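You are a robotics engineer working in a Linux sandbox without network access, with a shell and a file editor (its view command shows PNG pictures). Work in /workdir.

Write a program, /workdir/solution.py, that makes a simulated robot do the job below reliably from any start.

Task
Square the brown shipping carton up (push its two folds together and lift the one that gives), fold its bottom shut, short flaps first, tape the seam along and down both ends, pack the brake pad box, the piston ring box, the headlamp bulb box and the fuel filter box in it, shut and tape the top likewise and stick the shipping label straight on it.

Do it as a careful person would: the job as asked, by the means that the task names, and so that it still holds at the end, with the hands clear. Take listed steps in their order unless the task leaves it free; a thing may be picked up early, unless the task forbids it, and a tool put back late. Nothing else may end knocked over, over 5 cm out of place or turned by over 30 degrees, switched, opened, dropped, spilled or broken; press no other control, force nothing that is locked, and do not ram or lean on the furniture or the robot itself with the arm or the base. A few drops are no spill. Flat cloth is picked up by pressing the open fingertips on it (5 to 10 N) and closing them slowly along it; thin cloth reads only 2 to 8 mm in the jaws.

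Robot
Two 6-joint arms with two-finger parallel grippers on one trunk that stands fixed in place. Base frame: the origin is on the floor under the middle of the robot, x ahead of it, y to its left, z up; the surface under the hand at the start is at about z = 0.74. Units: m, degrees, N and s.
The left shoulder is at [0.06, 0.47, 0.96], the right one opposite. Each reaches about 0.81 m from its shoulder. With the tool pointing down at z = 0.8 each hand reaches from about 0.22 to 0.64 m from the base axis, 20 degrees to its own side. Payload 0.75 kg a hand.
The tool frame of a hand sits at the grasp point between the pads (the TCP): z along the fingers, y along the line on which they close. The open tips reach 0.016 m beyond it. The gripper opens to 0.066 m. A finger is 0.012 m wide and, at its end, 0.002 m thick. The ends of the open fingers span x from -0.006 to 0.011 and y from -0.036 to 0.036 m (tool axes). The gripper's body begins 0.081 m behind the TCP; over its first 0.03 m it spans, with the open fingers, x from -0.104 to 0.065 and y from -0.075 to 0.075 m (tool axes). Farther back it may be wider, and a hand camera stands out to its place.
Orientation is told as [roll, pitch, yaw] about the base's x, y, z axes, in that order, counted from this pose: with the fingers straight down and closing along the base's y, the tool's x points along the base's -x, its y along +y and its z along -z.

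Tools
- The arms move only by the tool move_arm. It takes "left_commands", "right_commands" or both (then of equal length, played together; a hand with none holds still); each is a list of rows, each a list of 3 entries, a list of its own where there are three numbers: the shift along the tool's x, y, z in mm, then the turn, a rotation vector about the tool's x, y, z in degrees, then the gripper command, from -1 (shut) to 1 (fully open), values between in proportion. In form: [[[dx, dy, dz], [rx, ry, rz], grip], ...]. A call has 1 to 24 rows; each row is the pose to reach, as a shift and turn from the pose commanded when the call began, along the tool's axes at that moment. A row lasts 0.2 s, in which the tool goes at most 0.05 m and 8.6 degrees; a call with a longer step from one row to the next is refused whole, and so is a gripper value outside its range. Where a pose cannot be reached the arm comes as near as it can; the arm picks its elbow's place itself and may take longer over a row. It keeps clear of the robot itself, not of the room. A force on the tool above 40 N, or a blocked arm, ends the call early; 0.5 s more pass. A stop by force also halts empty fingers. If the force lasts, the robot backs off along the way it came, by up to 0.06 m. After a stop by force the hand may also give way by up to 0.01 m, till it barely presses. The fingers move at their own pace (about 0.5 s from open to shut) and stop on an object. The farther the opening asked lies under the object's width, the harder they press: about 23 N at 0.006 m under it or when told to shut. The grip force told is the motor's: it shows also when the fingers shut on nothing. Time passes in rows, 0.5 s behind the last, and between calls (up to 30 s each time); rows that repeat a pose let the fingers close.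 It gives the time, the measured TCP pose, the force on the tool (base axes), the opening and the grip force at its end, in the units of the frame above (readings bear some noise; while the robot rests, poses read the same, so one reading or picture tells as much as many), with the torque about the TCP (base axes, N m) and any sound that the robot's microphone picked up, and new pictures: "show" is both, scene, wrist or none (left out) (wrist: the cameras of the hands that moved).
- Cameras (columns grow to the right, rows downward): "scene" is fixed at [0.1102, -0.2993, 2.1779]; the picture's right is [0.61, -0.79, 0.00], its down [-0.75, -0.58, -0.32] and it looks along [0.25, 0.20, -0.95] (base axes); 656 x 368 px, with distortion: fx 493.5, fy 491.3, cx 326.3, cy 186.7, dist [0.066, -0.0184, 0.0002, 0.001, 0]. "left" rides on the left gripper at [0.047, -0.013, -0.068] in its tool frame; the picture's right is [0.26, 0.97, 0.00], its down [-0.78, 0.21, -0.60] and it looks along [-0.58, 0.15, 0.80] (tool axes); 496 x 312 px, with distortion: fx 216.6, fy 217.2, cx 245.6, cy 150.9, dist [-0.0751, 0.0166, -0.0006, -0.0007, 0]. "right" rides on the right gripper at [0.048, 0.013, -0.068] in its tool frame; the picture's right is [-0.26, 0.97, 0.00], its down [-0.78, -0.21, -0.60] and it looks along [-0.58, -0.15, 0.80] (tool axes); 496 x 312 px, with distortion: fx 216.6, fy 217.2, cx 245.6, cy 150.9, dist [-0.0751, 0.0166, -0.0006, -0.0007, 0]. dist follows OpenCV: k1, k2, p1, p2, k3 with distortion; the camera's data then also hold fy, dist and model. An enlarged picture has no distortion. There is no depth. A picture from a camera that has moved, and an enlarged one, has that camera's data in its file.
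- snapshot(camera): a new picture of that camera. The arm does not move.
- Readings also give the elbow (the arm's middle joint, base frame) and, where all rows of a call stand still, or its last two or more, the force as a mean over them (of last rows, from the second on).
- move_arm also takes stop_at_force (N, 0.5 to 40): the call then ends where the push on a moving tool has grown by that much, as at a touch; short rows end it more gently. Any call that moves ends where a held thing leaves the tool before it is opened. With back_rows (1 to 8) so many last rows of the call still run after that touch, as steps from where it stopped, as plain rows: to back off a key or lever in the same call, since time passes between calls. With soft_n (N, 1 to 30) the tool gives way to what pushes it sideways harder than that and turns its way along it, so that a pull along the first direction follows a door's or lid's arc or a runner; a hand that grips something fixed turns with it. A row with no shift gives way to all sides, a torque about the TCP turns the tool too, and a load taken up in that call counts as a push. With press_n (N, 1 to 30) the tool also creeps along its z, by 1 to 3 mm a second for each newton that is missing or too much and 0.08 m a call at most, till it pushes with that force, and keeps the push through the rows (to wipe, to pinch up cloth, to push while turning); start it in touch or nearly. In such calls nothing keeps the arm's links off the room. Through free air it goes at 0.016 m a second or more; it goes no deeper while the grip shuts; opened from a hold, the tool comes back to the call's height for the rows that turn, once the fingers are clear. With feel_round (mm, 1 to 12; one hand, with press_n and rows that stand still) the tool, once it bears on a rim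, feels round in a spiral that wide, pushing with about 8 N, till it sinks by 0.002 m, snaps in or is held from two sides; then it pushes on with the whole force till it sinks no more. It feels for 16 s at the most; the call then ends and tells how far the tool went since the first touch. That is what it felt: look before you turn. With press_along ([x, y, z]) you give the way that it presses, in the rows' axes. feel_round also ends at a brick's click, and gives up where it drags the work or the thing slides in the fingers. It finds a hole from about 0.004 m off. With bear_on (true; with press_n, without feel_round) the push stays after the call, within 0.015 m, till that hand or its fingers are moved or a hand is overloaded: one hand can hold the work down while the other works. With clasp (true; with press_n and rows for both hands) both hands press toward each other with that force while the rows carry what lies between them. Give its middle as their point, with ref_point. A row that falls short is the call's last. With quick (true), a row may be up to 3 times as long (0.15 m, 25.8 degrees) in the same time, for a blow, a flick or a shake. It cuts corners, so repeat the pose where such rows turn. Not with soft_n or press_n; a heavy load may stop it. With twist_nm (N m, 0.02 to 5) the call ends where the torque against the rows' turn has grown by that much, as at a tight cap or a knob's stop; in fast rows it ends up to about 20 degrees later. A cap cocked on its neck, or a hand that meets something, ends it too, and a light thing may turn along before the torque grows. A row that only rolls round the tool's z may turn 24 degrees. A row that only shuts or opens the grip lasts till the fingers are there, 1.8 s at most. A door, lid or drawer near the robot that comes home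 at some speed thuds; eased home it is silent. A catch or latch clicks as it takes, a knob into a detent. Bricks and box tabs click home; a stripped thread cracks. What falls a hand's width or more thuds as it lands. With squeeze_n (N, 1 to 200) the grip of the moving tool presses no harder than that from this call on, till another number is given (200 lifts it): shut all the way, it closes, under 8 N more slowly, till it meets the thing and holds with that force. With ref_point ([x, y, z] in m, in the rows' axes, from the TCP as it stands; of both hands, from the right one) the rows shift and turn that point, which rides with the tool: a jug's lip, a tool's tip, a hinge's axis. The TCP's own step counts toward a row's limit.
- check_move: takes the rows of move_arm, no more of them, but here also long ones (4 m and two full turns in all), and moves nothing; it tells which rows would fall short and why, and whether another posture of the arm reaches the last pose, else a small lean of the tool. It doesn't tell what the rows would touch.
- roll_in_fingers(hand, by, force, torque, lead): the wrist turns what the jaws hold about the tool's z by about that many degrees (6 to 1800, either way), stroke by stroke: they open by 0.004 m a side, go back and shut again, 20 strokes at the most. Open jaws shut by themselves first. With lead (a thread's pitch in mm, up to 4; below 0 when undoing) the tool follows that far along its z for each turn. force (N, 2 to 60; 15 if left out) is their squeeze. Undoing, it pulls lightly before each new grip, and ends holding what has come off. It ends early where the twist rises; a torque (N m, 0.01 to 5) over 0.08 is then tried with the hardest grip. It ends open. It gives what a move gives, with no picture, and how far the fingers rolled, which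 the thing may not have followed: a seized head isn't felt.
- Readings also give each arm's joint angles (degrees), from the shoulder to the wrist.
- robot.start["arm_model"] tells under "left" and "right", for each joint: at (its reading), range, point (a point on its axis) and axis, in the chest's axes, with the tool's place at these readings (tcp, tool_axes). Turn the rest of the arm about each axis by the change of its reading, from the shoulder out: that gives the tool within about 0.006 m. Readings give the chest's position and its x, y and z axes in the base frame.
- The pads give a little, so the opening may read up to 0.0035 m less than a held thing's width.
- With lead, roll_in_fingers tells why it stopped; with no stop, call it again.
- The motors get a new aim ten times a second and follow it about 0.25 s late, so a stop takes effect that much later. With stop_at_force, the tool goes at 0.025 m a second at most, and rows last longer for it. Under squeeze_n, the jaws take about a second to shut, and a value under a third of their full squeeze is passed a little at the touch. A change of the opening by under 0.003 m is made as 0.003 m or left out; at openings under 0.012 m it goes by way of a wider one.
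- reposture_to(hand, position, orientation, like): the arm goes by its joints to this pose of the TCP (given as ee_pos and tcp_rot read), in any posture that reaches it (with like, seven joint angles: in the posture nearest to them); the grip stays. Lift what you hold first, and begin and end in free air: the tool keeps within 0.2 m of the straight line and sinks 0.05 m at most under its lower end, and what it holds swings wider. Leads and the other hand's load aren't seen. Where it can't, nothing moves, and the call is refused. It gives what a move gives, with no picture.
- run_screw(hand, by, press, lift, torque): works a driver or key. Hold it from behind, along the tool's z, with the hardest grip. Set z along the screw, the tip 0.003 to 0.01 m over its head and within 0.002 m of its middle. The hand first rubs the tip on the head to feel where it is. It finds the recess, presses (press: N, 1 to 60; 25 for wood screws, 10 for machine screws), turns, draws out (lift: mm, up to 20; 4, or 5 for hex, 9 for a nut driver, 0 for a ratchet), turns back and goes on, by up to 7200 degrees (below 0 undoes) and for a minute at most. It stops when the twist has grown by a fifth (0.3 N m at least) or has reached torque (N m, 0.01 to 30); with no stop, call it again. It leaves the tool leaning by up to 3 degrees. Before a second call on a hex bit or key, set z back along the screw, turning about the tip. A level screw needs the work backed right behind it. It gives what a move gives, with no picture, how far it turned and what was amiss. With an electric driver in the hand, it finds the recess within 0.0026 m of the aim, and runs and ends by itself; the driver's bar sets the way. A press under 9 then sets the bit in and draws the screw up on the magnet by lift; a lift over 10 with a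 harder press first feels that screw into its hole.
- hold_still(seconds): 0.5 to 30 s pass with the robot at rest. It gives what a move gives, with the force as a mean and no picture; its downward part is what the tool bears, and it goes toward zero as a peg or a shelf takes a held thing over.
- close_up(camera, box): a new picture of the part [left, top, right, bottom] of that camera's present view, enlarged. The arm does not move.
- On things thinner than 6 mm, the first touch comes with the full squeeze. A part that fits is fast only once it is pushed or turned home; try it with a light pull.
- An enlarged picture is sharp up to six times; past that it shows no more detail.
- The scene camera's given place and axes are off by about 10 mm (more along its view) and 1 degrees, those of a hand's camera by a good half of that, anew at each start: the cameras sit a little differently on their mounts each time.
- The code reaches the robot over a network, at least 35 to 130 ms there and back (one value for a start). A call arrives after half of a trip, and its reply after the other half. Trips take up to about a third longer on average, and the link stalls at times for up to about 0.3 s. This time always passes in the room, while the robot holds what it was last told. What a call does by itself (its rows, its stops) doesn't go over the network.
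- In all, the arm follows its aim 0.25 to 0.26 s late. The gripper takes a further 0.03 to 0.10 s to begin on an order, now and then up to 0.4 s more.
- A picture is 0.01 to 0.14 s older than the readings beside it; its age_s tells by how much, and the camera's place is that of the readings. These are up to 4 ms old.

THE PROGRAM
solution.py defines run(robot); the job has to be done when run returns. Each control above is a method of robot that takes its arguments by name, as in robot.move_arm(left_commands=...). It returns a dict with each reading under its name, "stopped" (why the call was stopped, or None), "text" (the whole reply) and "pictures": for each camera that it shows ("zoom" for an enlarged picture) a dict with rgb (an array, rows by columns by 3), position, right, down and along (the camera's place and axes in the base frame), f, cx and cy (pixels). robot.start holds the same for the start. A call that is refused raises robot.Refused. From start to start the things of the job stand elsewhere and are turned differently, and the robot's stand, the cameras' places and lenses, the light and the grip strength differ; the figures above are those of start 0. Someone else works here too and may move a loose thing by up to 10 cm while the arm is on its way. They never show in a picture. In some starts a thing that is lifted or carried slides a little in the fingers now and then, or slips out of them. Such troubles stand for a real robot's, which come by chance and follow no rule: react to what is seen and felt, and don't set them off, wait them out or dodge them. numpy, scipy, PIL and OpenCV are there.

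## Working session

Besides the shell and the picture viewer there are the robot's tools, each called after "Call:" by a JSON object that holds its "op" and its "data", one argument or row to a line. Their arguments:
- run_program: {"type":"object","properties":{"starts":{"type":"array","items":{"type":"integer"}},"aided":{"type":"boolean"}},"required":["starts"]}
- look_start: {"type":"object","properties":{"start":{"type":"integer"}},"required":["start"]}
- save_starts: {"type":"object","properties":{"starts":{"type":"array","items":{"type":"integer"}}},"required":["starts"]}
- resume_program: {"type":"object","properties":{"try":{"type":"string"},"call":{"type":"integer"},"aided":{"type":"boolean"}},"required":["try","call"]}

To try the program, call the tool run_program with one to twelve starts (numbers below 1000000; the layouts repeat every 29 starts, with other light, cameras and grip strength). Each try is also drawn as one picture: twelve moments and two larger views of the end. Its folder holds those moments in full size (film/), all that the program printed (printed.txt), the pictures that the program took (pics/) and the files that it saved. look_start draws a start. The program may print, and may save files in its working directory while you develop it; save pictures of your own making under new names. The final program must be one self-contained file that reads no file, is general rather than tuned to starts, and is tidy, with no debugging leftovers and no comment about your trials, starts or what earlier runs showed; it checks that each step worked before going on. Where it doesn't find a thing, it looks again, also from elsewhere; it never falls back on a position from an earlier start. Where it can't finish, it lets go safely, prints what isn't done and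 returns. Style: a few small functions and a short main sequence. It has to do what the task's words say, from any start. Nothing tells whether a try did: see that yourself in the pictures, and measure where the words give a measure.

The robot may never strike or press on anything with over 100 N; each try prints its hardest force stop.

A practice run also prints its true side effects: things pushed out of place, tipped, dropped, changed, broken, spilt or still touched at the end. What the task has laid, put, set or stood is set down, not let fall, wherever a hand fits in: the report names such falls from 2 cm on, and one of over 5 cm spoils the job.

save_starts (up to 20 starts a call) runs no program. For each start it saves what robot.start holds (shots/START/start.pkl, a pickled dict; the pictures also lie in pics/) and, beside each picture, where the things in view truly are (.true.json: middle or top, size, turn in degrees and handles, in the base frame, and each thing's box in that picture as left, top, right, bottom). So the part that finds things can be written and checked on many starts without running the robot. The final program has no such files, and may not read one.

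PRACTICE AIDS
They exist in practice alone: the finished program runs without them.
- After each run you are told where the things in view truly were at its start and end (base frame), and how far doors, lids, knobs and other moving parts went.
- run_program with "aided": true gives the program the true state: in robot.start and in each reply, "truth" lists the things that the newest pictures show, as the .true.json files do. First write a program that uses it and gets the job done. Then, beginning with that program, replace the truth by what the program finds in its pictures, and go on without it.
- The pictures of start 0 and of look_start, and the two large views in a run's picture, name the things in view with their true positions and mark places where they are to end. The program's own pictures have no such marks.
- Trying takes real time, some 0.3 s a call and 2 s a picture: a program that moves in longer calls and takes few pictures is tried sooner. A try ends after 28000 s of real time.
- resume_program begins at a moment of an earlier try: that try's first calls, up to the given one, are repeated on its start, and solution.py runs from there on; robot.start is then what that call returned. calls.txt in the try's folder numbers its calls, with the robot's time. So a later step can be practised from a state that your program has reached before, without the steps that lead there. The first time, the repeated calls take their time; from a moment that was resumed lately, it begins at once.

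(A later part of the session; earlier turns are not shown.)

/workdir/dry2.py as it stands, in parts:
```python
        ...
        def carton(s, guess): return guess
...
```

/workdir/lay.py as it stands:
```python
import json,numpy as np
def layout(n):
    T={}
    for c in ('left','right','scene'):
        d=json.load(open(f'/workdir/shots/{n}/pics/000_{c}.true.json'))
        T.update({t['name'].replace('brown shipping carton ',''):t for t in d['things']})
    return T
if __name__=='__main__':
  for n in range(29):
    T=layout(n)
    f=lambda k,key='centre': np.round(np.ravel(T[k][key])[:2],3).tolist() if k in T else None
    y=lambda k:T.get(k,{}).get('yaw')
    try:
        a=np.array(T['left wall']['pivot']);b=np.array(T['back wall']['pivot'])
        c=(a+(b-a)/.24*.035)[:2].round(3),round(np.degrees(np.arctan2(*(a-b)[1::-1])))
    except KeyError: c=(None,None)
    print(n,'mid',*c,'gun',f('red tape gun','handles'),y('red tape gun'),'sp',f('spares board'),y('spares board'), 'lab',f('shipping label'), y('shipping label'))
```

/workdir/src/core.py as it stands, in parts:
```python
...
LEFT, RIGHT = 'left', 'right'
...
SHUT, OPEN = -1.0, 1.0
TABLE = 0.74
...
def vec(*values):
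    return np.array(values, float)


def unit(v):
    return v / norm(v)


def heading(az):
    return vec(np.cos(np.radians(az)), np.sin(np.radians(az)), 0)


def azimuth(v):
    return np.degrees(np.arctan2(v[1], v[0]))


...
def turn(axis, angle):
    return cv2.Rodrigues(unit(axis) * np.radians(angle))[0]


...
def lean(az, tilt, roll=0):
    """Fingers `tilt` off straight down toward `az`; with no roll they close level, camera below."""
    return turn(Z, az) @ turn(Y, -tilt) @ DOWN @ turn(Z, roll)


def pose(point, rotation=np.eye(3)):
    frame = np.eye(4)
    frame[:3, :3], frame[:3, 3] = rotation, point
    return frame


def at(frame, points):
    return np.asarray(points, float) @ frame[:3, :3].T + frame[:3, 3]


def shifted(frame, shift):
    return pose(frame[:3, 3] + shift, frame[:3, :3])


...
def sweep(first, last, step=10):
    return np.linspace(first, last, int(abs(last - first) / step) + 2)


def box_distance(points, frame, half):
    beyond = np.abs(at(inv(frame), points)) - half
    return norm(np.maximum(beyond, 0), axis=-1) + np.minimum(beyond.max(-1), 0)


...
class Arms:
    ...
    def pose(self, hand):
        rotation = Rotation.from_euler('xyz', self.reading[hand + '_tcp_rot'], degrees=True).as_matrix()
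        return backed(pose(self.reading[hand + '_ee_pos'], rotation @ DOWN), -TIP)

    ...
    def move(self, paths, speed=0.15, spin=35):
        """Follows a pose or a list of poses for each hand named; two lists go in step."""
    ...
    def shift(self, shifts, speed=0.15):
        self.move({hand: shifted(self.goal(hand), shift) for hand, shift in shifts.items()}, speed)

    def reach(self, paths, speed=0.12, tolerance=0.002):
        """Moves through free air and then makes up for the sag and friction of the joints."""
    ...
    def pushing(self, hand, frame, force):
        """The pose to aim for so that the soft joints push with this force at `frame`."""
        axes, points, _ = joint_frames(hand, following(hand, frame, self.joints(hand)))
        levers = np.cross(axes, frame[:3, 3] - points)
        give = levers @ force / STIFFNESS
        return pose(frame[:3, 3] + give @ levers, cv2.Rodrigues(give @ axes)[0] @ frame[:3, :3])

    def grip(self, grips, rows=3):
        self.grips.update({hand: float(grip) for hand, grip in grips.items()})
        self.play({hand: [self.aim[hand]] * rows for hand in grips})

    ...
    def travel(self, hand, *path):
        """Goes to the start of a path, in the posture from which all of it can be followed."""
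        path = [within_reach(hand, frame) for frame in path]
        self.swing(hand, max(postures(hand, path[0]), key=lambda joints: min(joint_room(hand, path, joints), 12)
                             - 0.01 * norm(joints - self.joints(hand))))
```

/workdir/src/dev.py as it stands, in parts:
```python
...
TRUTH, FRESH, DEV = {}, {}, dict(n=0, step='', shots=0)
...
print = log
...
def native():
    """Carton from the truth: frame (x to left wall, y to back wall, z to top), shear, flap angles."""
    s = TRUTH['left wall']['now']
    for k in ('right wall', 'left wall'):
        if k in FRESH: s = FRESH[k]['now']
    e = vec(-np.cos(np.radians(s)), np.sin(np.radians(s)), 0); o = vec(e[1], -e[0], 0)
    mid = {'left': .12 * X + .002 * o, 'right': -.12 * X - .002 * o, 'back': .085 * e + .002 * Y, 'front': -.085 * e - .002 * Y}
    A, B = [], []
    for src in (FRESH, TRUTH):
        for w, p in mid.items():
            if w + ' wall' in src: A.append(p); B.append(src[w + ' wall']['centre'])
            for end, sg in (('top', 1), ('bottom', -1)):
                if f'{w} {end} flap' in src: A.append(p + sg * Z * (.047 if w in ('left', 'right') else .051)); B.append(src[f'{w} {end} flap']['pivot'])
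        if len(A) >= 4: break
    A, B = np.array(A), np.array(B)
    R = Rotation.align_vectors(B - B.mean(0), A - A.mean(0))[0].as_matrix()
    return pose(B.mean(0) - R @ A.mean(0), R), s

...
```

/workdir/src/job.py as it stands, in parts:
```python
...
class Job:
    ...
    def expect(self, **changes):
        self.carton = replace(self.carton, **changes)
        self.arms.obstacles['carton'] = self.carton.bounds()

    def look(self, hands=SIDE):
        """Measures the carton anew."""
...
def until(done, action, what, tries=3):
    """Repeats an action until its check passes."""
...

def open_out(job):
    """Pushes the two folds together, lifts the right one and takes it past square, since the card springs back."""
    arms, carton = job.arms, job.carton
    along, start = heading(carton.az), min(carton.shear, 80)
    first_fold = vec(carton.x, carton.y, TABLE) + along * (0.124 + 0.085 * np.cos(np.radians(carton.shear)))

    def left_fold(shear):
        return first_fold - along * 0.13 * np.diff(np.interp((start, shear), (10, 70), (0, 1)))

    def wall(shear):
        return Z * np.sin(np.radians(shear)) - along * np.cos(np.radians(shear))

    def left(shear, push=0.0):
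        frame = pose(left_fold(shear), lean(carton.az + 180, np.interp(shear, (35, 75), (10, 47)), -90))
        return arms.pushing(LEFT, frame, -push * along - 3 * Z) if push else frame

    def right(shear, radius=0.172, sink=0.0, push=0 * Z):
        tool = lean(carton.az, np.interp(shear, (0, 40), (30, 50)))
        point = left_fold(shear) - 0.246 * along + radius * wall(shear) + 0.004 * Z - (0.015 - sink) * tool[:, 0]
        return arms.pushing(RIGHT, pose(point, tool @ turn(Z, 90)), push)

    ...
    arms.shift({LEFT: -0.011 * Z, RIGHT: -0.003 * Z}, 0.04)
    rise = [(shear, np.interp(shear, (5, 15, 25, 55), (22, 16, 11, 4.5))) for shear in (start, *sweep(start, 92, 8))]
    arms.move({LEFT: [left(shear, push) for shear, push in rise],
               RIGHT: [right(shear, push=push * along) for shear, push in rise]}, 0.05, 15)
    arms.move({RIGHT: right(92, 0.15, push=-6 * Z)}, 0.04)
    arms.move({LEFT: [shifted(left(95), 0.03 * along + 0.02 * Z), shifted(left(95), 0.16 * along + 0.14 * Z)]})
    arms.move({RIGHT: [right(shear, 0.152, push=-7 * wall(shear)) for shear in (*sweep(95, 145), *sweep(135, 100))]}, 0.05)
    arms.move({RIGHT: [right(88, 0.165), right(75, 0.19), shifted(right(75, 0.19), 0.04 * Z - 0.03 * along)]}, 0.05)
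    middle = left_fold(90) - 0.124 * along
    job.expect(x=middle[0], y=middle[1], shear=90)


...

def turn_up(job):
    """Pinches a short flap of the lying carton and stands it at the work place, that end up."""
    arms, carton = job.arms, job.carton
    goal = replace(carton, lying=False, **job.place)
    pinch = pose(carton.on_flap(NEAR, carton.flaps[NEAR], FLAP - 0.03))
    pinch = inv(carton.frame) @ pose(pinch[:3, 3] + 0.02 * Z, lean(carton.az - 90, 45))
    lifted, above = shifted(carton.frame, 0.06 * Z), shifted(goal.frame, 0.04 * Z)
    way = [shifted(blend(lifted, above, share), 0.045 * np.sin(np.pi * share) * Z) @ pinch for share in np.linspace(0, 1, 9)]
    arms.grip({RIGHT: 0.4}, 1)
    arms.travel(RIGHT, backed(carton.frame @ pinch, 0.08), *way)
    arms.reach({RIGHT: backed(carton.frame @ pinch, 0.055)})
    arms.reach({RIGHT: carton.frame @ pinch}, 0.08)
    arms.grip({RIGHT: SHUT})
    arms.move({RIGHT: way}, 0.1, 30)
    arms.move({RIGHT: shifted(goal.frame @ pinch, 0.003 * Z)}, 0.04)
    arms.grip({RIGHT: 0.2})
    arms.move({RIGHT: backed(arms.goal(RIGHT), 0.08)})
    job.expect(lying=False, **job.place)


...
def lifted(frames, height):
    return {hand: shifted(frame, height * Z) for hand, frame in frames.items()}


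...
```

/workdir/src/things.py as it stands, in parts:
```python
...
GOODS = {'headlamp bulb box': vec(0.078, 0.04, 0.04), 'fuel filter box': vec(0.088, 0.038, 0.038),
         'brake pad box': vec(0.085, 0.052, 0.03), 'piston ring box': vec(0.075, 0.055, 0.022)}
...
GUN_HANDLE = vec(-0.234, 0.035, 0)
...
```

View /workdir/start0/pics/000_scene.png

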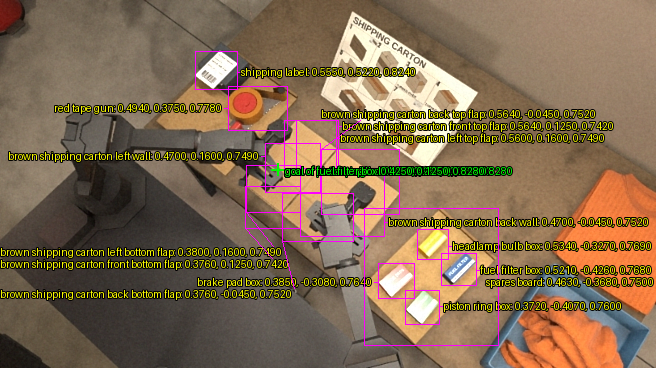

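```bash
cd /workdir; for r in 052 053 054; do echo "--- $r"; cut -c1-170 runs/${r}_start0/log.txt | head -24; done; ls runs | head -12; grep -l "'lift'" runs/00*/solution.py; cut -c1-200 runs/006_start0/log.txt | head -20; python3 lay.py | cut -c1-150
```

```text
--- 052
== 0 survey call 1 t=0.0
== 1 square_up call 5 t=3.3
7 look (0.470,0.040,0.747) az 90 sh 2 lying tilt 0.0 fl [0 0 0 0]
  9  L [265 106 500] F[-1 -1  1] g0 R [-486   -8  277] F[0 0 0] g30 (0.470,0.040,0.747) az 90 sh 2 lying tilt 0.0 fl [0 0 0 0]
  16 reached L [219  -1   1] F[3 6 2] g0 R [-208   -1   12] F[-3  5  2] g30 (0.470,0.040,0.747) az 90 sh 2 lying tilt 0.0 fl [0 0 0 0]
  18  L [219   0  -6] F[ 4  8 10] g0 R [-208    0    9] F[-3  5  3] g30 (0.470,0.040,0.747) az 90 sh 2 lying tilt 0.0 fl [0 0 0 0]
   NOTE 19 stopped in row 12 (left hand): the arm was blocked (hand on something outside); the commanded pose is now the measured one
  20  L [207   2  -6] F[-2 -2  2] g0 R [-193    1   13] F[-1 -2 -1] g31 (0.477,0.042,0.747) az 90 sh 2 lying tilt 0.0 fl [0 0 0 0]
Trying again to square the carton up: stopped in row 12 (left hand): the arm was blocked (hand on something outside); the commanded pose is now the measured one
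24 look (0.496,0.043,0.747) az 85 sh 2 lying tilt 0.0 fl [0 0 0 0]
  26  L [193   3 105] F[-1 -5 -2] g0 R [-272  -84  326] F[ 1 -7  0] g30 (0.496,0.043,0.747) az 85 sh 2 lying tilt 0.0 fl [0 0 0 0]
  33 reached L [219   0   0] F[2 8 1] g0 R [-208    0   13] F[-2  6  2] g30 (0.496,0.044,0.747) az 85 sh 2 lying tilt 0.0 fl [0 0 0 0]
  35  L [219   1  -6] F[ 2 10  9] g0 R [-209    1    9] F[-3  5  3] g30 (0.496,0.044,0.747) az 85 sh 2 lying tilt 0.0 fl [0 0 0 0]
   NOTE 36 stopped in row 11 (left hand): the arm was blocked (hand on something outside); the commanded pose is now the measured one
  37  L [206   2  -6] F[-1  3  2] g0 R [-193    6   14] F[-1 -3  0] g30 (0.503,0.047,0.747) az 86 sh 2 lying tilt 0.0 fl [0 0 0 0]
Trying again to square the carton up: stopped in row 11 (left hand): the arm was blocked (hand on something outside); the commanded pose is now the measured one
41 look (0.505,0.048,0.747) az 86 sh 2 lying tilt 0.0 fl [0 0 0 0]
  43  L [196 -31 111] F[ 0 -5 -2] g0 R [-275  -75  330] F[ 2 -4  0] g30 (0.505,0.048,0.747) az 86 sh 2 lying tilt 0.0 fl [0 0 0 0]
  49 reached L [219   1   0] F[2 7 1] g0 R [-208    0   12] F[-3  5  1] g30 (0.505,0.048,0.747) az 86 sh 2 lying tilt 0.0 fl [0 0 0 0]
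  51  L [219   3  -6] F[ 3 11  8] g0 R [-208    0   10] F[-3  5  2] g30 (0.505,0.048,0.747) az 86 sh 2 lying tilt 0.0 fl [0 0 0 0]
   NOTE 52 stopped in row 12 (left hand): the arm was blocked (hand on something outside); the commanded pose is now the measured one
  53  L [206   3  -6] F[ 0 -2  1] g0 R [-193    5   14] F[ 1 -3 -1] g30 (0.513,0.048,0.747) az 86 sh 2 lying tilt 0.0 fl [0 0 0 0]
Trying again to square the carton up: stopped in row 12 (left hand): the arm was blocked (hand on something outside); the commanded pose is now the measured one
57 look (0.526,0.049,0.747) az 82 sh 2 lying tilt 0.0 fl [0 0 0 0]
--- 053
--- 054
== 0 survey call 1 t=0.0
== 1 fingers call 5 t=3.4
   REFUSED 8 reposture_to it found no way there; nothing moved
^^^^^^
              orientation=angles.tolist(), like=np.insert(joints, 2, 0).tolist())
              ^^^^^^^^^^^^^^^^^^^^^^^^^^^^^^^^^^^^^^^^^^^^^^^^^^^^^^^^^^^^^^^^^^^
  File "solution.py", line 200, in call
    self.reading = getattr(self.robot, name)(**arguments)
                   ~~~~~~~~~~~~~~~~~~~~~~~~~^^^^^^^^^^^^^
  File "solution.py", line 553, in f
    try: r = s.note(getattr(s.robot, name)(**k))
                    ~~~~~~~~~~~~~~~~~~~~~~^^^^^
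           ~~~~~~~~~~~~^^
Refused: it found no way there; nothing moved

== end call 8 t 7.7
003_start0
004_start0
005_start0
006_start0
007_start0
008_start0
009_start0
010_start0
011_start0
012_start0
013_start0
014_start0
2 L [0.471 0.264 0.745] [ 1.5 -1.3  2.7] R [ 0.47  -0.187  0.748] [-1.4 -0.6  2.2] bbf=0 btf=0 bw=178 fbf=0 ftf=0 lbf=0 ltf=0 lw=2
3 0.01 L [0.47  0.262 0.743] [-6.1  2.6  3. ] R [ 0.468 -0.179  0.746] [-5.7 -3.   1.9] bbf=0 btf=0 bw=178 fbf=0 ftf=0 lbf=0 ltf=0 lw=2
4 0.015 L [0.471 0.26  0.742] [-6.3  6.6  6.1] R [ 0.47  -0.178  0.746] [-7.3 -4.3  4.3] bbf=0 btf=0 bw=178 fbf=0 ftf=0 lbf=0 ltf=0 lw=2
5 0.02 L [0.472 0.255 0.742] [-6.9  6.9  6.1] R [ 0.471 -0.174  0.746] [-6.2 -4.8  5.5] bbf=0 btf=0 bw=178 fbf=0 ftf=0 lbf=0 ltf=0 lw=2
6 0.025 L [0.473 0.251 0.743] [-6.   5.8  2.9] R [ 0.472 -0.169  0.746] [-6.1 -6.2  5. ] bbf=0 btf=0 bw=178 fbf=0 ftf=0 lbf=0 ltf=0 lw=2
9 4 L [0.473 0.25  0.743] [-5.9  6.   5.9] R [ 0.467 -0.167  0.746] [-0.5 -1.  -2.9] bbf=0 btf=0 bw=178 fbf=0 ftf=0 lbf=0 ltf=0 lw=2 rbf=-0 rtf=-0 rw=2
10 8 L [0.473 0.25  0.743] [-5.1  6.4  4.4] R [ 0.465 -0.168  0.753] [ 0.3 -1.8 -4.3] bbf=0 btf=0 bw=178 fbf=0 ftf=0 lbf=0 ltf=0 lw=2 rbf=-0 rtf=-0 rw=2
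11 12 L [0.473 0.25  0.743] [-5.5  5.5  5.1] R [ 0.464 -0.162  0.766] [ 0.6 -0.6 -4.3] bbf=0 btf=0 bw=178 fbf=0 ftf=0 lbf=0 ltf=0 lw=2 rbf=-0 rtf=-0 rw=2
12 16 L [0.473 0.249 0.743] [-4.1  6.4  5.1] R [ 0.466 -0.16   0.778] [ 0.6  0.3 -3.5] bbf=0 btf=0 bw=178 fbf=0 ftf=0 lbf=0 ltf=0 lw=2 rbf=-0 rtf=-0 rw=2
13 20 L [0.473 0.249 0.743] [-4.4  5.1  6. ] R [ 0.465 -0.156  0.789] [ 0.4 -0.1 -4.5] bbf=0 btf=0 bw=178 fbf=0 ftf=0 lbf=0 ltf=0 lw=2 rbf=-0 rtf=-0 rw=2
14 24 L [0.473 0.249 0.743] [-4.7  4.5  4.3] R [ 0.465 -0.152  0.799] [ 0.6 -0.3 -4. ] bbf=0 btf=0 bw=178 fbf=0 ftf=0 lbf=0 ltf=0 lw=2 rbf=-0 rtf=-0 rw=2
15 28 L [0.473 0.249 0.743] [-4.8  4.8  4.8] R [ 0.466 -0.147  0.809] [ 0.5  0.9 -3.2] bbf=0 btf=0 bw=178 fbf=0 ftf=0 lbf=0 ltf=0 lw=2 rbf=-0 rtf=-0 rw=2
16 32 L [0.473 0.249 0.743] [-3.5  5.6  3.8] R [ 0.466 -0.141  0.818] [-0.2 -0.2 -4.1] bbf=0 btf=0 bw=178 fbf=0 ftf=0 lbf=0 ltf=0 lw=2 rbf=-0 rtf=-0 rw=2
17 36 L [0.473 0.249 0.743] [-4.6  4.2  4.7] R [ 0.467 -0.134  0.828] [ 0.4  0.5 -3.9] bbf=0 btf=0 bw=178 fbf=0 ftf=0 lbf=0 ltf=0 lw=2 rbf=-0 rtf=-0 rw=2
18 40 L [0.474 0.248 0.743] [-4.   5.4  4.8] R [ 0.467 -0.127  0.837] [ 0.2  0.3 -3.3] bbf=0 btf=0 bw=178 fbf=-0 ftf=0 lbf=0 ltf=0 lw=2 rbf=-0 rtf=-0 rw=2
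21
0 mid [0.47 0.04] 90 gun [0.4, 0.358] 0.0 sp [0.463, -0.368] -97.0 lab [0.555, 0.522] -90.0
1 mid [0.396 0.019] 81 gun [0.345, 0.344] 1.0 sp [0.491, -0.389] -180.0 lab [0.498, 0.51] -89.0
2 mid [ 0.439 -0.088] 85 gun [0.333, 0.303] -3.0 sp [0.435, -0.402] 86.0 lab [0.496, 0.459] -93.0
3 mid [ 0.406 -0.097] 84 gun None None sp [0.507, -0.492] -103.0 lab [0.504, 0.413] -92.0
4 mid [ 0.42 -0.01] 90 gun [0.35, 0.308] 0.0 sp [0.471, -0.371] 100.0 lab [0.505, 0.472] -90.0
5 mid [ 0.473 -0.016] 95 gun [0.352, 0.293] 3.0 sp [0.418, -0.406] 3.0 lab [0.499, 0.465] -87.0
6 mid [ 0.486 -0.059] 97 gun [0.394, 0.259] -1.0 sp [0.547, -0.471] 12.0 lab [0.551, 0.421] -91.0
7 mid [ 0.423 -0.095] 81 gun [0.38, 0.248] 1.0 sp [0.487, -0.42] -93.0 lab [0.533, 0.414] -89.0
8 mid [ 0.474 -0.005] 89 gun [0.43, 0.357] -1.0 sp [0.535, -0.364] 98.0 lab [0.588, 0.519] -91.0
9 mid [ 0.452 -0.021] 102 gun [0.363, 0.308] -3.0 sp [0.538, -0.418] 118.0 lab [0.526, 0.464] -93.0
10 mid [ 0.417 -0.058] 94 gun [0.344, 0.249] -2.0 sp [0.368, -0.451] 179.0 lab [0.504, 0.408] -92.0
11 mid [0.439 0.005] 95 gun None None sp None None lab [0.505, 0.572] -90.0
12 mid [0.447 0.02 ] 99 gun [0.344, 0.344] -2.0 sp [0.448, -0.361] 81.0 lab [0.505, 0.503] -92.0
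13 mid [ 0.403 -0.102] 90 gun [0.344, 0.209] 0.0 sp [0.44, -0.504] 0.0 lab [0.499, 0.373] -90.0
14 mid [ 0.424 -0.077] 103 gun [0.362, 0.249] 3.0 sp [0.435, -0.443] -71.0 lab [0.51, 0.419] -87.0
15 mid [ 0.35  -0.149] 93 gun [0.323, 0.195] 3.0 sp [0.404, -0.549] -177.0 lab [0.468, 0.368] -87.0
16 mid [0.387 0.045] 101 gun [0.37, 0.384] 4.0 sp [0.481, -0.322] 13.0 lab [0.514, 0.558] -86.0
17 mid [0.464 0.067] 86 gun None None sp [0.492, -0.381] -30.0 lab [0.539, 0.524] -90.0
18 mid [ 0.418 -0.084] 80 gun [0.342, 0.244] -2.0 sp [0.487, -0.476] 62.0 lab [0.503, 0.402] -92.0
19 mid [ 0.42 -0.06] 90 gun [0.35, 0.258] 0.0 sp [0.574, -0.453] 102.0 lab [0.505, 0.422] -90.0
20 mid [ 0.47 -0.01] 90 gun [0.4, 0.308] 0.0 sp [0.49, -0.345] -90.0 lab [0.555, 0.472] -90.0
21 mid [ 0.498 -0.123] 95 gun [0.38, 0.26] -2.0 sp [0.499, -0.504] -95.0 lab [0.541, 0.418] -92.0
22 mid [0.398 0.105] 85 gun [0.361, 0.411] -1.0 sp [0.374, -0.292] 0.0 lab [0.518, 0.573] -91.0
23 mid [0.401 0.074] 111 gun [0.339, 0.392] 0.0 sp [0.436, -0.267] -89.0 lab [0.493, 0.557] -90.0
24 mid [ 0.42 -0.06] 90 gun None None sp [0.586, -0.495] 88.0 lab [0.505, 0.422] -90.0
25 mid [ 0.467 -0.085] 83 gun [0.445, 0.24] 2.0 sp None None lab [0.594, 0.409] -88.0
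26 mid [ 0.457 -0.118] 109 gun [0.352, 0.238] 5.0 sp None None lab [0.492, 0.415] -85.0
27 mid [0.482 0.109] 90 gun None None sp None None lab [0.605, 0.572] -90.0
28 mid [0.484 0.073] 82 gun [0.437, 0.406] -5.0 sp None None lab [0.605, 0.556] -95.0cut: runs/053_start0/log.txt: No such file or directory
```

```bash
cd /workdir; for e in e4 e5 e6; do echo "-- $e"; head -30 $e.py | cut -c1-230; done; python3 - <<'E'
from lay import layout
T=layout(0)
for k,v in T.items():
    if 'wall' in k or 'board' in k or k.startswith('brown'): print(k,{a:b for a,b in v.items() if a not in('name','box')})
E
```

```text
-- e4
def run(robot):
    b = begin(robot)
    def rep(*a): log(b.n, *a, 'L', tips(b,'left'), b.F('left'), 'R', tips(b,'right'), b.F('right'), b.angles(), b.truth['back wall']['pivot'])
    b.move(right=shifted(b.cmd['right'],V(0,-.008,-.002)), v=.03)
    b.move(left=shifted(b.cmd['left'],V(0,.035,.02)), v=.05)
    b.move(left=shifted(b.cmd['left'],V(0,.02,.12)))
    b.jump('left', pose(V(.3,.35,1.05),lean(0,0)), like=V(20,0,100,0,80,20))
    B=V(.472,-.077,.744); RR=b.cmd['right'][:3,:3]
    def P(th,r=.176,dz=-.003): return tip(B+r*V(0,-np.cos(np.radians(th)),np.sin(np.radians(th)))+V(0,0,dz),RR)
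    for th in (100,110,120,130,140,150):
        b.move(right=P(th+3), v=.04, show='scene'); rep(th)
    for th in (135,120,110,100,90,80,70):
        b.move(right=P(th,.176+max(0,110-th)*.0005,0), v=.04, show='scene'); rep(th)
    b.move(right=shifted(b.cmd['right'],V(0,-.05,.03)), v=.03, show='scene'); rep('off')
    b.see(V(.47,.04,.8),.3,'s2')
    b.dump()
-- e5
def run(robot):
    b = begin(robot)
    h='left'
    def rep(t):
        T,C=b.T(h),b.cmd[h]; log(b.n,t,1000*(T[:3,3]-C[:3,3]),rotvec(T[:3,:3]@C[:3,:3].T), b.F(h), b.q(h))
    A=pose(V(.35,.3,1.0),lean(0,0)); 
    b.jump(h,A); rep('jump')
    for k in range(3):
        b.move(left=shifted(A,V(0,-.2,0))); rep('y')
        b.move(left=A); rep('back')
    b.jump(h,A); rep('jump')
    for k in range(3):
        b.move(left=pose(V(.45,.2,1.0),lean(-40,50,40))); rep('rot')
        b.move(left=A); rep('back')
    b.jump(h,A); rep('jump')
    for k in range(3):
        b.move(left=shifted(A,V(0,-.2,0)),rest=4); rep('y rest')
        b.move(left=A,rest=4); rep('back')
    b.jump(h,A); rep('jump')
    for k in range(3):
        for j in range(4): b.move(left=shifted(A,V(0,-.05*(j+1),0)))
        rep('y steps')
        b.move(left=A); rep('back')
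    b.dump()
-- e6
def run(robot):
    b = begin(robot)
    def rep(*a):
        t=b.truth['red tape gun']; T=b.T('left')
        log(b.n, *a, 'tcp', T[:3,3], 'F', b.F('left'), 'M', b.last['left_torque'], 'gap', b.gap('left'), b.last['left_grasp_force'], 'c', at(inv(T),t['centre']), 'h', at(inv(T),t['handles'][0]), t['size'], t['tilt'], [k for k in b
    known=set(b.truth)
    G=pose(V(.634,.323,.778)); T=pose(V(.447,.358,.776),lean(0,0))
    b.move(left=shifted(T,V(0,0,.1)), right=pose(V(.45,-.08,.9),lean(90,20)))
    b.go(left=T, v=.08, show='scene'); rep('at')
    b.hand(left=-1, rest=5); b.snap('scene'); rep('shut')
    b.mem['H']=H=inv(G)@b.T('left')
    b.move(left=shifted(b.cmd['left'],V(0,0,.05)), v=.05, show='both'); rep('up')
    b.move(left=shifted(b.cmd['left'],V(0,0,.15)), v=.1, show='both'); rep('up')
    b.see(V(.5,.35,.95),.25,'a')
    g=gun_pose(V(.38,.12,.88),20,10)@H
    b.jump('left',g,like=V(60,2,122,170,34,6)); b.snap('scene'); rep('hang')
    b.see(V(.38,.12,.95),.25,'b'); b.snap('left','c')
    b.move(right=tip(V(.47,-.03,.745),lean(90,20))); b.snap('right','d')
    b.dump()
left wall {'centre': [0.47, 0.16, 0.749], 'moves': 'turns', 'axis': [-1.0, 0.0, 0.0], 'pivot': [0.47, 0.075, 0.75], 'now': 2.0, 'shut_open': [90.0, 0.0]}
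back wall {'centre': [0.47, -0.045, 0.752], 'moves': 'turns', 'axis': [-1.0, 0.0, 0.0], 'pivot': [0.47, -0.165, 0.75], 'now': 178.0, 'shut_open': [90.0, 0.0]}
spares board {'centre': [0.463, -0.368, 0.75], 'size': [0.21, 0.34, 0.021], 'yaw': -97.0, 'tilt': 0, 'foot_top_z': [0.74, 0.761]}
```

```bash
cd /workdir; python3 - <<'E'
s=open('src/job.py').read()
a=s.index("    def right(shear, radius=0.172"); b=s.index("    middle = left_fold(90)")
s=s[:a]+'''    def right(shear, below=0.005, push=0 * Z):
        """The lower fingertip lies on the right wall, this far below its fold."""
        tool = lean(carton.az, np.interp(shear, (0, 40), (30, 50)))
        point = left_fold(shear) - 0.244 * along + (0.173 - below) * wall(shear) - 0.022 * tool[:, 0]
        return arms.pushing(RIGHT, pose(point, tool @ turn(Z, 90)), push)

    def cupping(shear):
        return right(shear, 0.03 / np.sin(np.radians(shear)) ** 0.5, -7 * wall(shear))

    arms.grip({LEFT: SHUT, RIGHT: 0.33}, 1)
    ready = {LEFT: shifted(left(start), 0.01 * along + 0.008 * Z), RIGHT: shifted(right(start), -0.015 * along + 0.002 * Z)}
    arms.travel(LEFT, shifted(ready[LEFT], 0.08 * Z), left(95))
    arms.travel(RIGHT, shifted(ready[RIGHT], 0.08 * Z), right(95), right(140))
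    arms.reach(ready)
    arms.shift({LEFT: -0.011 * Z, RIGHT: -0.011 * Z}, 0.04)
    arms.move({LEFT: left(start, 10), RIGHT: right(start, push=10 * along - 5 * Z)}, 0.05)
    rise = [(shear, np.interp(shear, (5, 15, 25, 55), (15, 14, 11, 4.5))) for shear in sweep(start, 92, 8)]
    arms.move({LEFT: [left(shear, push) for shear, push in rise],
               RIGHT: [right(shear, np.interp(shear, (40, 90), (0.005, 0.02)), push * along) for shear, push in rise]}, 0.05, 15)
    arms.move({RIGHT: cupping(92)}, 0.04)
    arms.move({LEFT: [shifted(left(95), 0.03 * along + 0.02 * Z), shifted(left(95), 0.16 * along + 0.14 * Z)]})
    arms.move({RIGHT: [cupping(shear) for shear in (*sweep(95, 145), *sweep(135, 100))]}, 0.05)
    arms.move({RIGHT: [right(88, 0.015), right(75, -0.01), shifted(right(75, -0.01), 0.04 * Z - 0.03 * along)]}, 0.05)
'''+s[b:]
open('src/job.py','w').write(s)
E
./b.py -l 1 -v square_up -c 5; python3 dry2.py 0 23 25 15 27
```

```text
0 {'x': 0.39, 'y': 0.023, 'az': 41.437} end call 16 t 37
     square_up: l hits handle -5, l hits table -4
23 {'x': 0.39, 'y': 0.028, 'az': 41.745} end call 16 t 38
25 {'x': 0.43, 'y': 0.005, 'az': 43.477} end call 17 t 38
     square_up: r hits brake  18, l hits table -3
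15 {'x': 0.39, 'y': -0.039, 'az': 37.962} end call 18 t 43
     square_up: l hits table -5
27 {'x': 0.435, 'y': 0.063, 'az': 47.657} end call 16 t 38
     square_up: l hits handle 14, r hits brake  3, l hits table -4
```

Call:
{"op": "run_program", "data": {
  "starts": [0],
  "aided": true
}}

```text
start 0: the program ran to its end; ended at 72 s after 79 calls; force stops 1, the hardest at 40 N; side effects: none; picture: runs/056_start0/film.png
truly, at the start (base frame, m): brake pad box middle [0.385, -0.308, 0.764], turned -11.0 degrees; brown shipping carton inside top [0.425, 0.125, 0.828], turned -90.0 degrees; piston ring box middle [0.372, -0.407, 0.76], turned -4.0 degrees; headlamp bulb box middle [0.534, -0.327, 0.769], turned -6.0 degrees; fuel filter box middle [0.521, -0.426, 0.768], turned -9.0 degrees; shipping label middle [0.555, 0.522, 0.824], turned -90.0 degrees; brown shipping carton left bottom flap middle [0.38, 0.16, 0.749], turned to 0.0 degrees (shut 90.0, open 0.0); brown shipping carton front bottom flap middle [0.376, 0.125, 0.742], turned to 0.0 degrees (shut 90.0, open 0.0); brown shipping carton left wall middle [0.47, 0.16, 0.749], turned to 2.0 degrees (shut 90.0, open 0.0); brown shipping carton back bottom flap middle [0.376, -0.045, 0.752], turned to 0.0 degrees (shut 90.0, open 0.0); brown shipping carton back wall middle [0.47, -0.045, 0.752], turned to 178.0 degrees (shut 90.0, open 0.0); brown shipping carton left top flap middle [0.56, 0.16, 0.749], turned to 0.0 degrees (shut 90.0, open 0.0); brown shipping carton front top flap middle [0.564, 0.125, 0.742], turned to 0.0 degrees (shut 90.0, open 0.0); brown shipping carton back top flap middle [0.564, -0.045, 0.752], turned to 0.0 degrees (shut 90.0, open 0.0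); spares board middle [0.463, -0.368, 0.75], turned -97.0 degrees; red tape gun middle [0.494, 0.375, 0.778], turned 0.0 degrees
truly, at the end (base frame, m): brake pad box middle [0.385, -0.308, 0.764], turned -11.0 degrees; brown shipping carton inside top [0.449, 0.022, 0.83], turned -80.0 degrees; piston ring box middle [0.372, -0.407, 0.76], turned -4.0 degrees; headlamp bulb box middle [0.535, -0.327, 0.769], turned -7.0 degrees; fuel filter box middle [0.521, -0.426, 0.768], turned -9.0 degrees; shipping label middle [0.555, 0.522, 0.824], turned -90.0 degrees; brown shipping carton left wall middle [0.486, 0.064, 0.75], turned to 2.0 degrees (shut 90.0, open 0.0); brown shipping carton left top flap middle [0.575, 0.079, 0.749], turned to -0.6 degrees (shut 90.0, open 0.0); brown shipping carton left bottom flap middle [0.398, 0.049, 0.751], turned to 0.2 degrees (shut 90.0, open 0.0); brown shipping carton front top flap middle [0.585, 0.045, 0.742], turned to 0.7 degrees (shut 90.0, open 0.0); brown shipping carton front bottom flap middle [0.4, 0.014, 0.744], turned to -0.0 degrees (shut 90.0, open 0.0); red tape gun middle [0.494, 0.375, 0.778], turned 0.0 degrees; brown shipping carton back wall middle [0.521, -0.138, 0.753], turned to 178.0 degrees (shut 90.0, open 0.0); brown shipping carton back top flap middle [0.613, -0.122, 0.752], turned to 0.3 degrees (shut 90.0, open 0.0); tape board middle [0.495, 0.44, 0.75], turned -90.0 degrees; brown shipping carton back bottom flap middle [0.428, -0.154, 0.755], turned to -0.7 degrees (shut 90.0, open 0.0)
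truly, parts that move: brown shipping carton left bottom flap turns from 90 (shut) to 0 (open) degrees: 0 at the start, 0 to 0.2 on the way, 0.2 at the end; brown shipping carton front bottom flap turns from 90 (shut) to 0 (open) degrees: 0 at the start, 0 to 0.2 on the way, -0 at the end; brown shipping carton left wall turns from 90 (shut) to 0 (open) degrees: 2 at the start, 2 to 2 on the way, 2 at the end; brown shipping carton back bottom flap turns from 90 (shut) to 0 (open) degrees: 0 at the start, -0.7 to 0.3 on the way, -0.7 at the end; brown shipping carton back wall turns from 90 (shut) to 0 (open) degrees: 178 at the start, 178 to 178 on the way, 178 at the end; brown shipping carton left top flap turns from 90 (shut) to 0 (open) degrees: 0 at the start, -0.6 to 0.1 on the way, -0.6 at the end; brown shipping carton front top flap turns from 90 (shut) to 0 (open) degrees: 0 at the start, 0 to 0.7 on the way, 0.7 at the end; brown shipping carton back top flap turns from 90 (shut) to 0 (open) degrees: 0 at the start, 0 to 0.4 on the way, 0.3 at the end
```

```bash
cd /workdir; cut -c1-140 $(ls -d runs/* | tail -1)/log.txt | head -50
```

```text
== 0 survey call 1 t=0.0
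== 1 square_up call 5 t=5.4
6 look (0.470,0.040,0.747) az 90 sh 2 lying tilt 0.0 fl [0 0 0 0]
  8  L [268 111 511] F[-1  0  0] g0 R [-485   -9  285] F[ 0 -2  1] g44 (0.470,0.040,0.747) az 90 sh 2 lying tilt 0.0 fl [0 0 0 0]
  18 reached L [219   0   1] F[-1 -2  2] g0 R [-198    0   13] F[ 0 -2  2] g44 (0.470,0.040,0.747) az 90 sh 2 lying tilt 0.0 fl [0 0 0 0]
  20  L [219   1  -6] F[ 2  4 10] g0 R [-198    0    9] F[-6  7 17] g44 (0.470,0.040,0.747) az 90 sh 2 lying tilt 0.0 fl [0 0 0 0]
  22  L [206   1  -6] F[11  3  8] g0 R [-184    2    9] F[-12   5   8] g45 (0.470,0.041,0.747) az 90 sh 2 lying tilt 0.0 fl [0 0 0 0]
  24  L [206   1  -6] F[20  6 14] g0 R [-183    1   13] F[-12  -7  -5] g47 (0.470,0.041,0.748) az 90 sh 2 lying tilt 0.0 fl [0 0 0 0]
  26  L [203   1  -6] F[13  5  6] g0 R [-152    5   57] F[-2 -7 -3] g45 (0.465,0.019,0.783) az 89 sh 2 lying tilt 0.2 fl [0 0 0 0]
   NOTE 27 stopped in row 3 (right hand): the held thing left the tool; the commanded pose is now the measured one
  28  L [200   1  -6] F[1 0 0] g0 R [-139    5   75] F[0 2 0] g44 (0.462,-0.000,0.795) az 89 sh 2 lying tilt 0.0 fl [0 0 0 0]
Trying again to square the carton up: stopped in row 3 (right hand): the held thing left the tool; the commanded pose is now the measured on
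34 look (0.488,-0.014,0.747) az 96 sh 2 lying tilt 0.0 fl [0 0 0 0]
  36  L [195 -30 306] F[-1 -1 -3] g0 R [-323  -52  204] F[-1 -5 -3] g44 (0.488,-0.014,0.747) az 96 sh 2 lying tilt 0.0 fl [0 0 0 0]
  43 reached L [219   0   2] F[ 0 -1  1] g0 R [-199    0   12] F[0 2 3] g44 (0.488,-0.014,0.747) az 96 sh 2 lying tilt 0.0 fl [0 0 0 0]
  45  L [219  -1  -6] F[ 4  4 11] g0 R [-199    0    9] F[-5 12 19] g43 (0.488,-0.014,0.747) az 96 sh 2 lying tilt 0.0 fl [0 0 0 0]
  47  L [208   1  -6] F[14  5 14] g0 R [-195   -2   10] F[-14  10  17] g44 (0.488,-0.014,0.747) az 96 sh 2 lying tilt 0.0 fl [0 0 0 0]
  49  L [207   1  -6] F[12  6  7] g0 R [-185    0   10] F[-14  10  12] g45 (0.488,-0.020,0.747) az 97 sh 2 lying tilt 0.0 fl [0 0 0 0]
  51  L [206   2  -6] F[19  6 10] g0 R [-183    0   15] F[-17  -3  -3] g48 (0.490,-0.017,0.748) az 97 sh 2 lying tilt 0.0 fl [0 0 0 0]
  53  L [203   2  -6] F[14  5  5] g0 R [-151    4   58] F[-4 -6 -3] g46 (0.488,-0.034,0.784) az 95 sh 2 lying tilt 0.0 fl [0 0 0 0]
   NOTE 54 stopped in row 4 (right hand): the held thing left the tool; the commanded pose is now the measured one
  55  L [202   2  -6] F[-3 -4  4] g0 R [-146    3   74] F[-1  0  1] g44 (0.489,-0.043,0.791) az 95 sh 2 lying tilt 0.1 fl [0 0 0 0]
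Trying again to square the carton up: stopped in row 4 (right hand): the held thing left the tool; the commanded pose is now the measured on
60 look (0.506,-0.054,0.748) az 100 sh 2 lying tilt 0.7 fl [ 0  0 -1  0]
  62  L [ 279 -101  128] F[-2 -3 -4] g0 R [-234  -18  195] F[-1 -3 -3] g44 (0.506,-0.054,0.748) az 100 sh 2 lying tilt 0.7 fl [ 0  0 -1  0]
  69 reached L [219   0   1] F[-1 -1  2] g0 R [-191   -5   22] F[ 5 -6 31] g40 (0.506,-0.054,0.748) az 100 sh 2 lying tilt 0.6 fl [ 0  0 -1 
  71  L [219   0  -6] F[ 2  3 11] g0 R [-192   -7   22] F[ 3  8 39] g40 (0.506,-0.054,0.748) az 100 sh 2 lying tilt 0.6 fl [ 0  0 -1  0]
   NOTE 72 stopped in row 2 (right hand): the force on the tool passed its limit at 40 N (the readings are from after the stop); the command
  73  L [219   0  -6] F[2 1 2] g0 R [-188   -8   25] F[ 1 -1  7] g43 (0.506,-0.054,0.748) az 100 sh 2 lying tilt 0.6 fl [ 0  0 -1  0]
Trying again to square the carton up: stopped in row 2 (right hand): the force on the tool passed its limit at 40 N (the readings are from a
79 look (0.506,-0.054,0.748) az 100 sh 2 lying tilt 0.6 fl [ 0  0 -1  0]
 step(job)
         ~~~~^^^^^
  File "solution.py", line 469, in square_up
    until(lambda: abs(job.look().shear - 90) < 7, lambda: open_out(job), 'square the carton up')
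    ~~~~~^^^^^^^^^^^^^^^^^^^^^^^^^^^^^^^^^^^^^^^^^^^^^^^^^^^^^^^^^^^^^^^^^^^^^^^^^^^^^^^^^^^^^^^
  File "solution.py", line 406, in until
    raise Trouble(f'could not {what}')
<run_path>.Trouble: could not square the carton up

== end call 79 t 72.4
```

```bash
cd /workdir; cat > rooms.py <<'E'
exec(open('src/core.py').read()); exec(open('src/things.py').read())
from lay import layout
for n in range(29):
    T=layout(n); a,b=np.array(T['left wall']['pivot']),np.array(T['back wall']['pivot']); u=unit((a-b)*[1,1,0]); A=a+.17*u; C=b
    lab=T['shipping label']; L=pose(vec(*lab['centre']),turn(Z,lab['yaw']+90)); H=pose(at(L,(-.155,-.164,0)),L[:3,:3])
    rl=-at(inv(H),A)[1]
    def ray(box,half):
        for t in np.arange(0,.3,.002):
            p=C-t*u; p[2]=box[2,3]
            if box_distance(p,box,half)<.012: return round(t+.012,3)
        return .3
    g=[ray(pose(T[k]['centre'],turn(Z,T[k]['yaw'])),GOODS[k]/2) for k in GOODS if k in T]
    sp=T.get('spares board'); s=ray(pose(sp['centre'],turn(Z,sp['yaw'])),vec(*sp['size'])/2) if sp else None
    print(n,'az',round(azimuth(u)),'left',round(rl,3),'goods',min(g) if g else None,len(g),'board',s, 'xA',A[0].round(2),'xC',C[0].round(2),'hx',H[0,3].round(2))
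E
python3 rooms.py
```

```text
0 az 90 left 0.113 goods 0.242 4 board 0.098 xA 0.47 xC 0.47 hx 0.4
1 az 81 left 0.123 goods 0.3 4 board 0.3 xA 0.43 xC 0.36 hx 0.35
2 az 85 left 0.18 goods 0.042 4 board 0.012 xA 0.46 xC 0.42 hx 0.33
3 az 84 left 0.144 goods 0.22 4 board 0.054 xA 0.43 xC 0.38 hx 0.34
4 az 90 left 0.113 goods 0.096 4 board 0.06 xA 0.42 xC 0.42 hx 0.35
5 az 95 left 0.11 goods 0.082 4 board 0.014 xA 0.46 xC 0.49 hx 0.35
6 az 97 left 0.114 goods 0.264 4 board 0.042 xA 0.46 xC 0.51 hx 0.39
7 az 81 left 0.141 goods 0.042 4 board 0.014 xA 0.46 xC 0.39 hx 0.38
8 az 89 left 0.157 goods 0.094 4 board 0.058 xA 0.48 xC 0.47 hx 0.43
9 az 102 left 0.126 goods 0.258 4 board 0.092 xA 0.41 xC 0.5 hx 0.36
10 az 94 left 0.101 goods 0.064 4 board 0.02 xA 0.4 xC 0.43 hx 0.34
11 az 95 left 0.199 goods 0.064 4 board None xA 0.42 xC 0.46 hx 0.35
12 az 99 left 0.119 goods 0.12 4 board 0.082 xA 0.41 xC 0.48 hx 0.34
13 az 90 left 0.106 goods 0.094 4 board 0.028 xA 0.4 xC 0.4 hx 0.34
14 az 103 left 0.125 goods 0.078 4 board 0.042 xA 0.38 xC 0.47 hx 0.36
15 az 93 left 0.141 goods 0.074 4 board 0.028 xA 0.34 xC 0.36 hx 0.32
16 az 101 left 0.136 goods 0.08 4 board 0.012 xA 0.35 xC 0.42 hx 0.37
17 az 86 left 0.088 goods 0.192 4 board 0.11 xA 0.48 xC 0.45 hx 0.38
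18 az 80 left 0.122 goods 0.3 4 board 0.02 xA 0.45 xC 0.38 hx 0.34
19 az 90 left 0.113 goods 0.3 4 board 0.114 xA 0.42 xC 0.42 hx 0.35
20 az 90 left 0.113 goods 0.3 4 board 0.026 xA 0.47 xC 0.47 hx 0.4
21 az 95 left 0.175 goods 0.112 4 board 0.076 xA 0.48 xC 0.52 hx 0.38
22 az 85 left 0.101 goods 0.24 4 board 0.024 xA 0.42 xC 0.38 hx 0.36
23 az 111 left 0.127 goods 0.084 4 board 0.046 xA 0.33 xC 0.47 hx 0.34
24 az 90 left 0.113 goods 0.3 4 board 0.12 xA 0.42 xC 0.42 hx 0.35
25 az 83 left 0.122 goods 0.034 4 board None xA 0.49 xC 0.44 hx 0.44
26 az 109 left 0.165 goods 0.174 4 board None xA 0.39 xC 0.52 hx 0.35
27 az 90 left 0.094 goods 0.07 4 board None xA 0.48 xC 0.48 hx 0.45
28 az 82 left 0.123 goods 0.118 4 board None xA 0.51 xC 0.45 hx 0.44
```

```bash
cd /workdir; python3 - <<'E'
s=open('src/job.py').read()
a=s.index("def open_out(job)"); b=s.index("def turn_up(job)")
s=s[:a]+'''def make_room(job):
    """Drags the flat carton toward the tape board, away from the goods at its right fold."""
    arms, carton = job.arms, job.carton
    corners = [carton.point(0.124 + 0.085 * np.cos(np.radians(carton.shear)), across, 0) for across in (-0.137, 0.137)]
    room = (GUN_HANDLE[1] - at(inv(job.gun_home), corners)[:, 1]).min() - 0.09
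    if room < 0.02 or carton.shear > 15:
        return
    way = [pose(carton.point(0.05 + along, 0, 0.003), lean(carton.az - 90, 0)) for along in (0, room)]
    arms.grip({LEFT: SHUT}, 1)
    arms.travel(LEFT, shifted(way[0], 0.07 * Z), *way)
    arms.reach({LEFT: shifted(way[0], 0.02 * Z)})
    arms.move({LEFT: [arms.pushing(LEFT, frame, -6 * Z) for frame in way] + [shifted(way[1], 0.07 * Z)]}, 0.05)
    job.look()


def open_out(job):
    """Pushes the two folds together, lifts the right one and takes it past square, since the card springs back."""
    make_room(job)
    arms, carton = job.arms, job.carton
    along, start = heading(carton.az), min(carton.shear, 80)
    first_fold = vec(carton.x, carton.y, TABLE) + along * (0.124 + 0.085 * np.cos(np.radians(carton.shear)))
    slide = np.clip(0.23 - GUN_HANDLE[1] + at(inv(job.gun_home), first_fold)[1], 0, 0.13)

    def left_fold(shear):
        return first_fold - along * slide * np.interp(shear, (start + 18, max(75, start + 19)), (0, 1))

    def wall(shear):
        return Z * np.sin(np.radians(shear)) - along * np.cos(np.radians(shear))

    def left(shear, push=0.0):
        frame = pose(left_fold(shear), lean(carton.az + 180, np.interp(shear, (45, 85), (6, 40)), -90))
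        return arms.pushing(LEFT, frame, -push * along - 3 * Z) if push else frame

    def right(shear, below=0.005, push=0 * Z):
        """The lower fingertip lies on the right wall, this far below its fold."""
        tool = lean(carton.az, np.interp(shear, (5, 40, 95, 145), (22, 45, 45, 25)))
        point = left_fold(shear) - 0.244 * along + (0.173 - below) * wall(shear) - 0.033 * tool[:, 0]
        return arms.pushing(RIGHT, pose(point, tool @ turn(Z, 90)), push)

    def cupping(shear):
        return right(shear, 0.045, -8 * wall(shear))

    arms.grip({LEFT: SHUT, RIGHT: OPEN}, 1)
    ready = {LEFT: shifted(left(start), 0.01 * along + 0.008 * Z), RIGHT: shifted(right(start), -0.012 * along + 0.008 * Z)}
    arms.travel(LEFT, shifted(ready[LEFT], 0.08 * Z), left(95))
    arms.travel(RIGHT, shifted(ready[RIGHT], 0.08 * Z), right(95), right(140))
    arms.reach(lifted(ready, 0.012))
    arms.shift({LEFT: -0.022 * Z, RIGHT: -0.022 * Z}, 0.04)
    arms.move({LEFT: left(start, 8), RIGHT: right(start, push=10 * along - 4 * Z)}, 0.05)
    rise = [(shear, np.interp(shear, (5, 15, 25, 55), (14, 13, 11, 4.5))) for shear in sweep(start, 92, 8)]
    arms.move({LEFT: [left(shear, push) for shear, push in rise],
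               RIGHT: [right(shear, np.interp(shear, (40, 90), (0.005, 0.035)), push * along) for shear, push in rise]}, 0.05, 15)
    arms.move({RIGHT: cupping(92)}, 0.04)
    arms.move({LEFT: [shifted(left(95), 0.03 * along + 0.02 * Z), shifted(left(95), 0.16 * along + 0.14 * Z)]})
    arms.move({RIGHT: [cupping(shear) for shear in (*sweep(95, 145), *sweep(135, 100))]}, 0.05)
    arms.move({RIGHT: [right(88, 0.03), right(78, 0.01), shifted(right(78, 0.01), 0.05 * Z - 0.02 * along)]}, 0.05)
    middle = left_fold(90) - 0.124 * along
    job.expect(x=middle[0], y=middle[1], shear=90)


def square_up(job):
    until(lambda: abs(job.look().shear - 90) < 7, lambda: open_out(job), 'square the carton up')


'''+s[b:]
open('src/job.py','w').write(s)
s=open('src/dev.py').read()
s=s.replace("""    for k in ('right wall', 'left wall'):
        if k in FRESH: s = FRESH[k]['now']
""","""    for k in ('back wall', 'right wall', 'left wall'):
        if k in FRESH: s = 180 - FRESH[k]['now'] if k == 'back wall' else FRESH[k]['now']
""")
open('src/dev.py','w').write(s)
E
./b.py -l 1 -v square_up -c 7; python3 dry2.py 0 2 7 23 25 15 27
```

```text
0 {'x': 0.39, 'y': 0.023, 'az': 41.437} end call 17 t 39
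2 {'x': 0.39, 'y': 0.023, 'az': 41.457} end call 23 t 50
     square_up: l leans 10, l limit q1 1, r hits fuel f 4
7 {'x': 0.386, 'y': 0.012, 'az': 40.452} end call 24 t 51
     square_up: l leans 10, l limit q1 1, r hits brake  -2
23 {'x': 0.39, 'y': 0.028, 'az': 41.745} end call 17 t 39
25 {'x': 0.43, 'y': 0.005, 'az': 43.477} end call 17 t 36
     square_up: r hits brake  1
15 {'x': 0.39, 'y': -0.039, 'az': 37.962} end call 24 t 53
     square_up: l leans 10, l limit q1 1
27 {'x': 0.435, 'y': 0.063, 'az': 47.657} end call 17 t 39
     square_up: l hits handle 11, r leans 7
```

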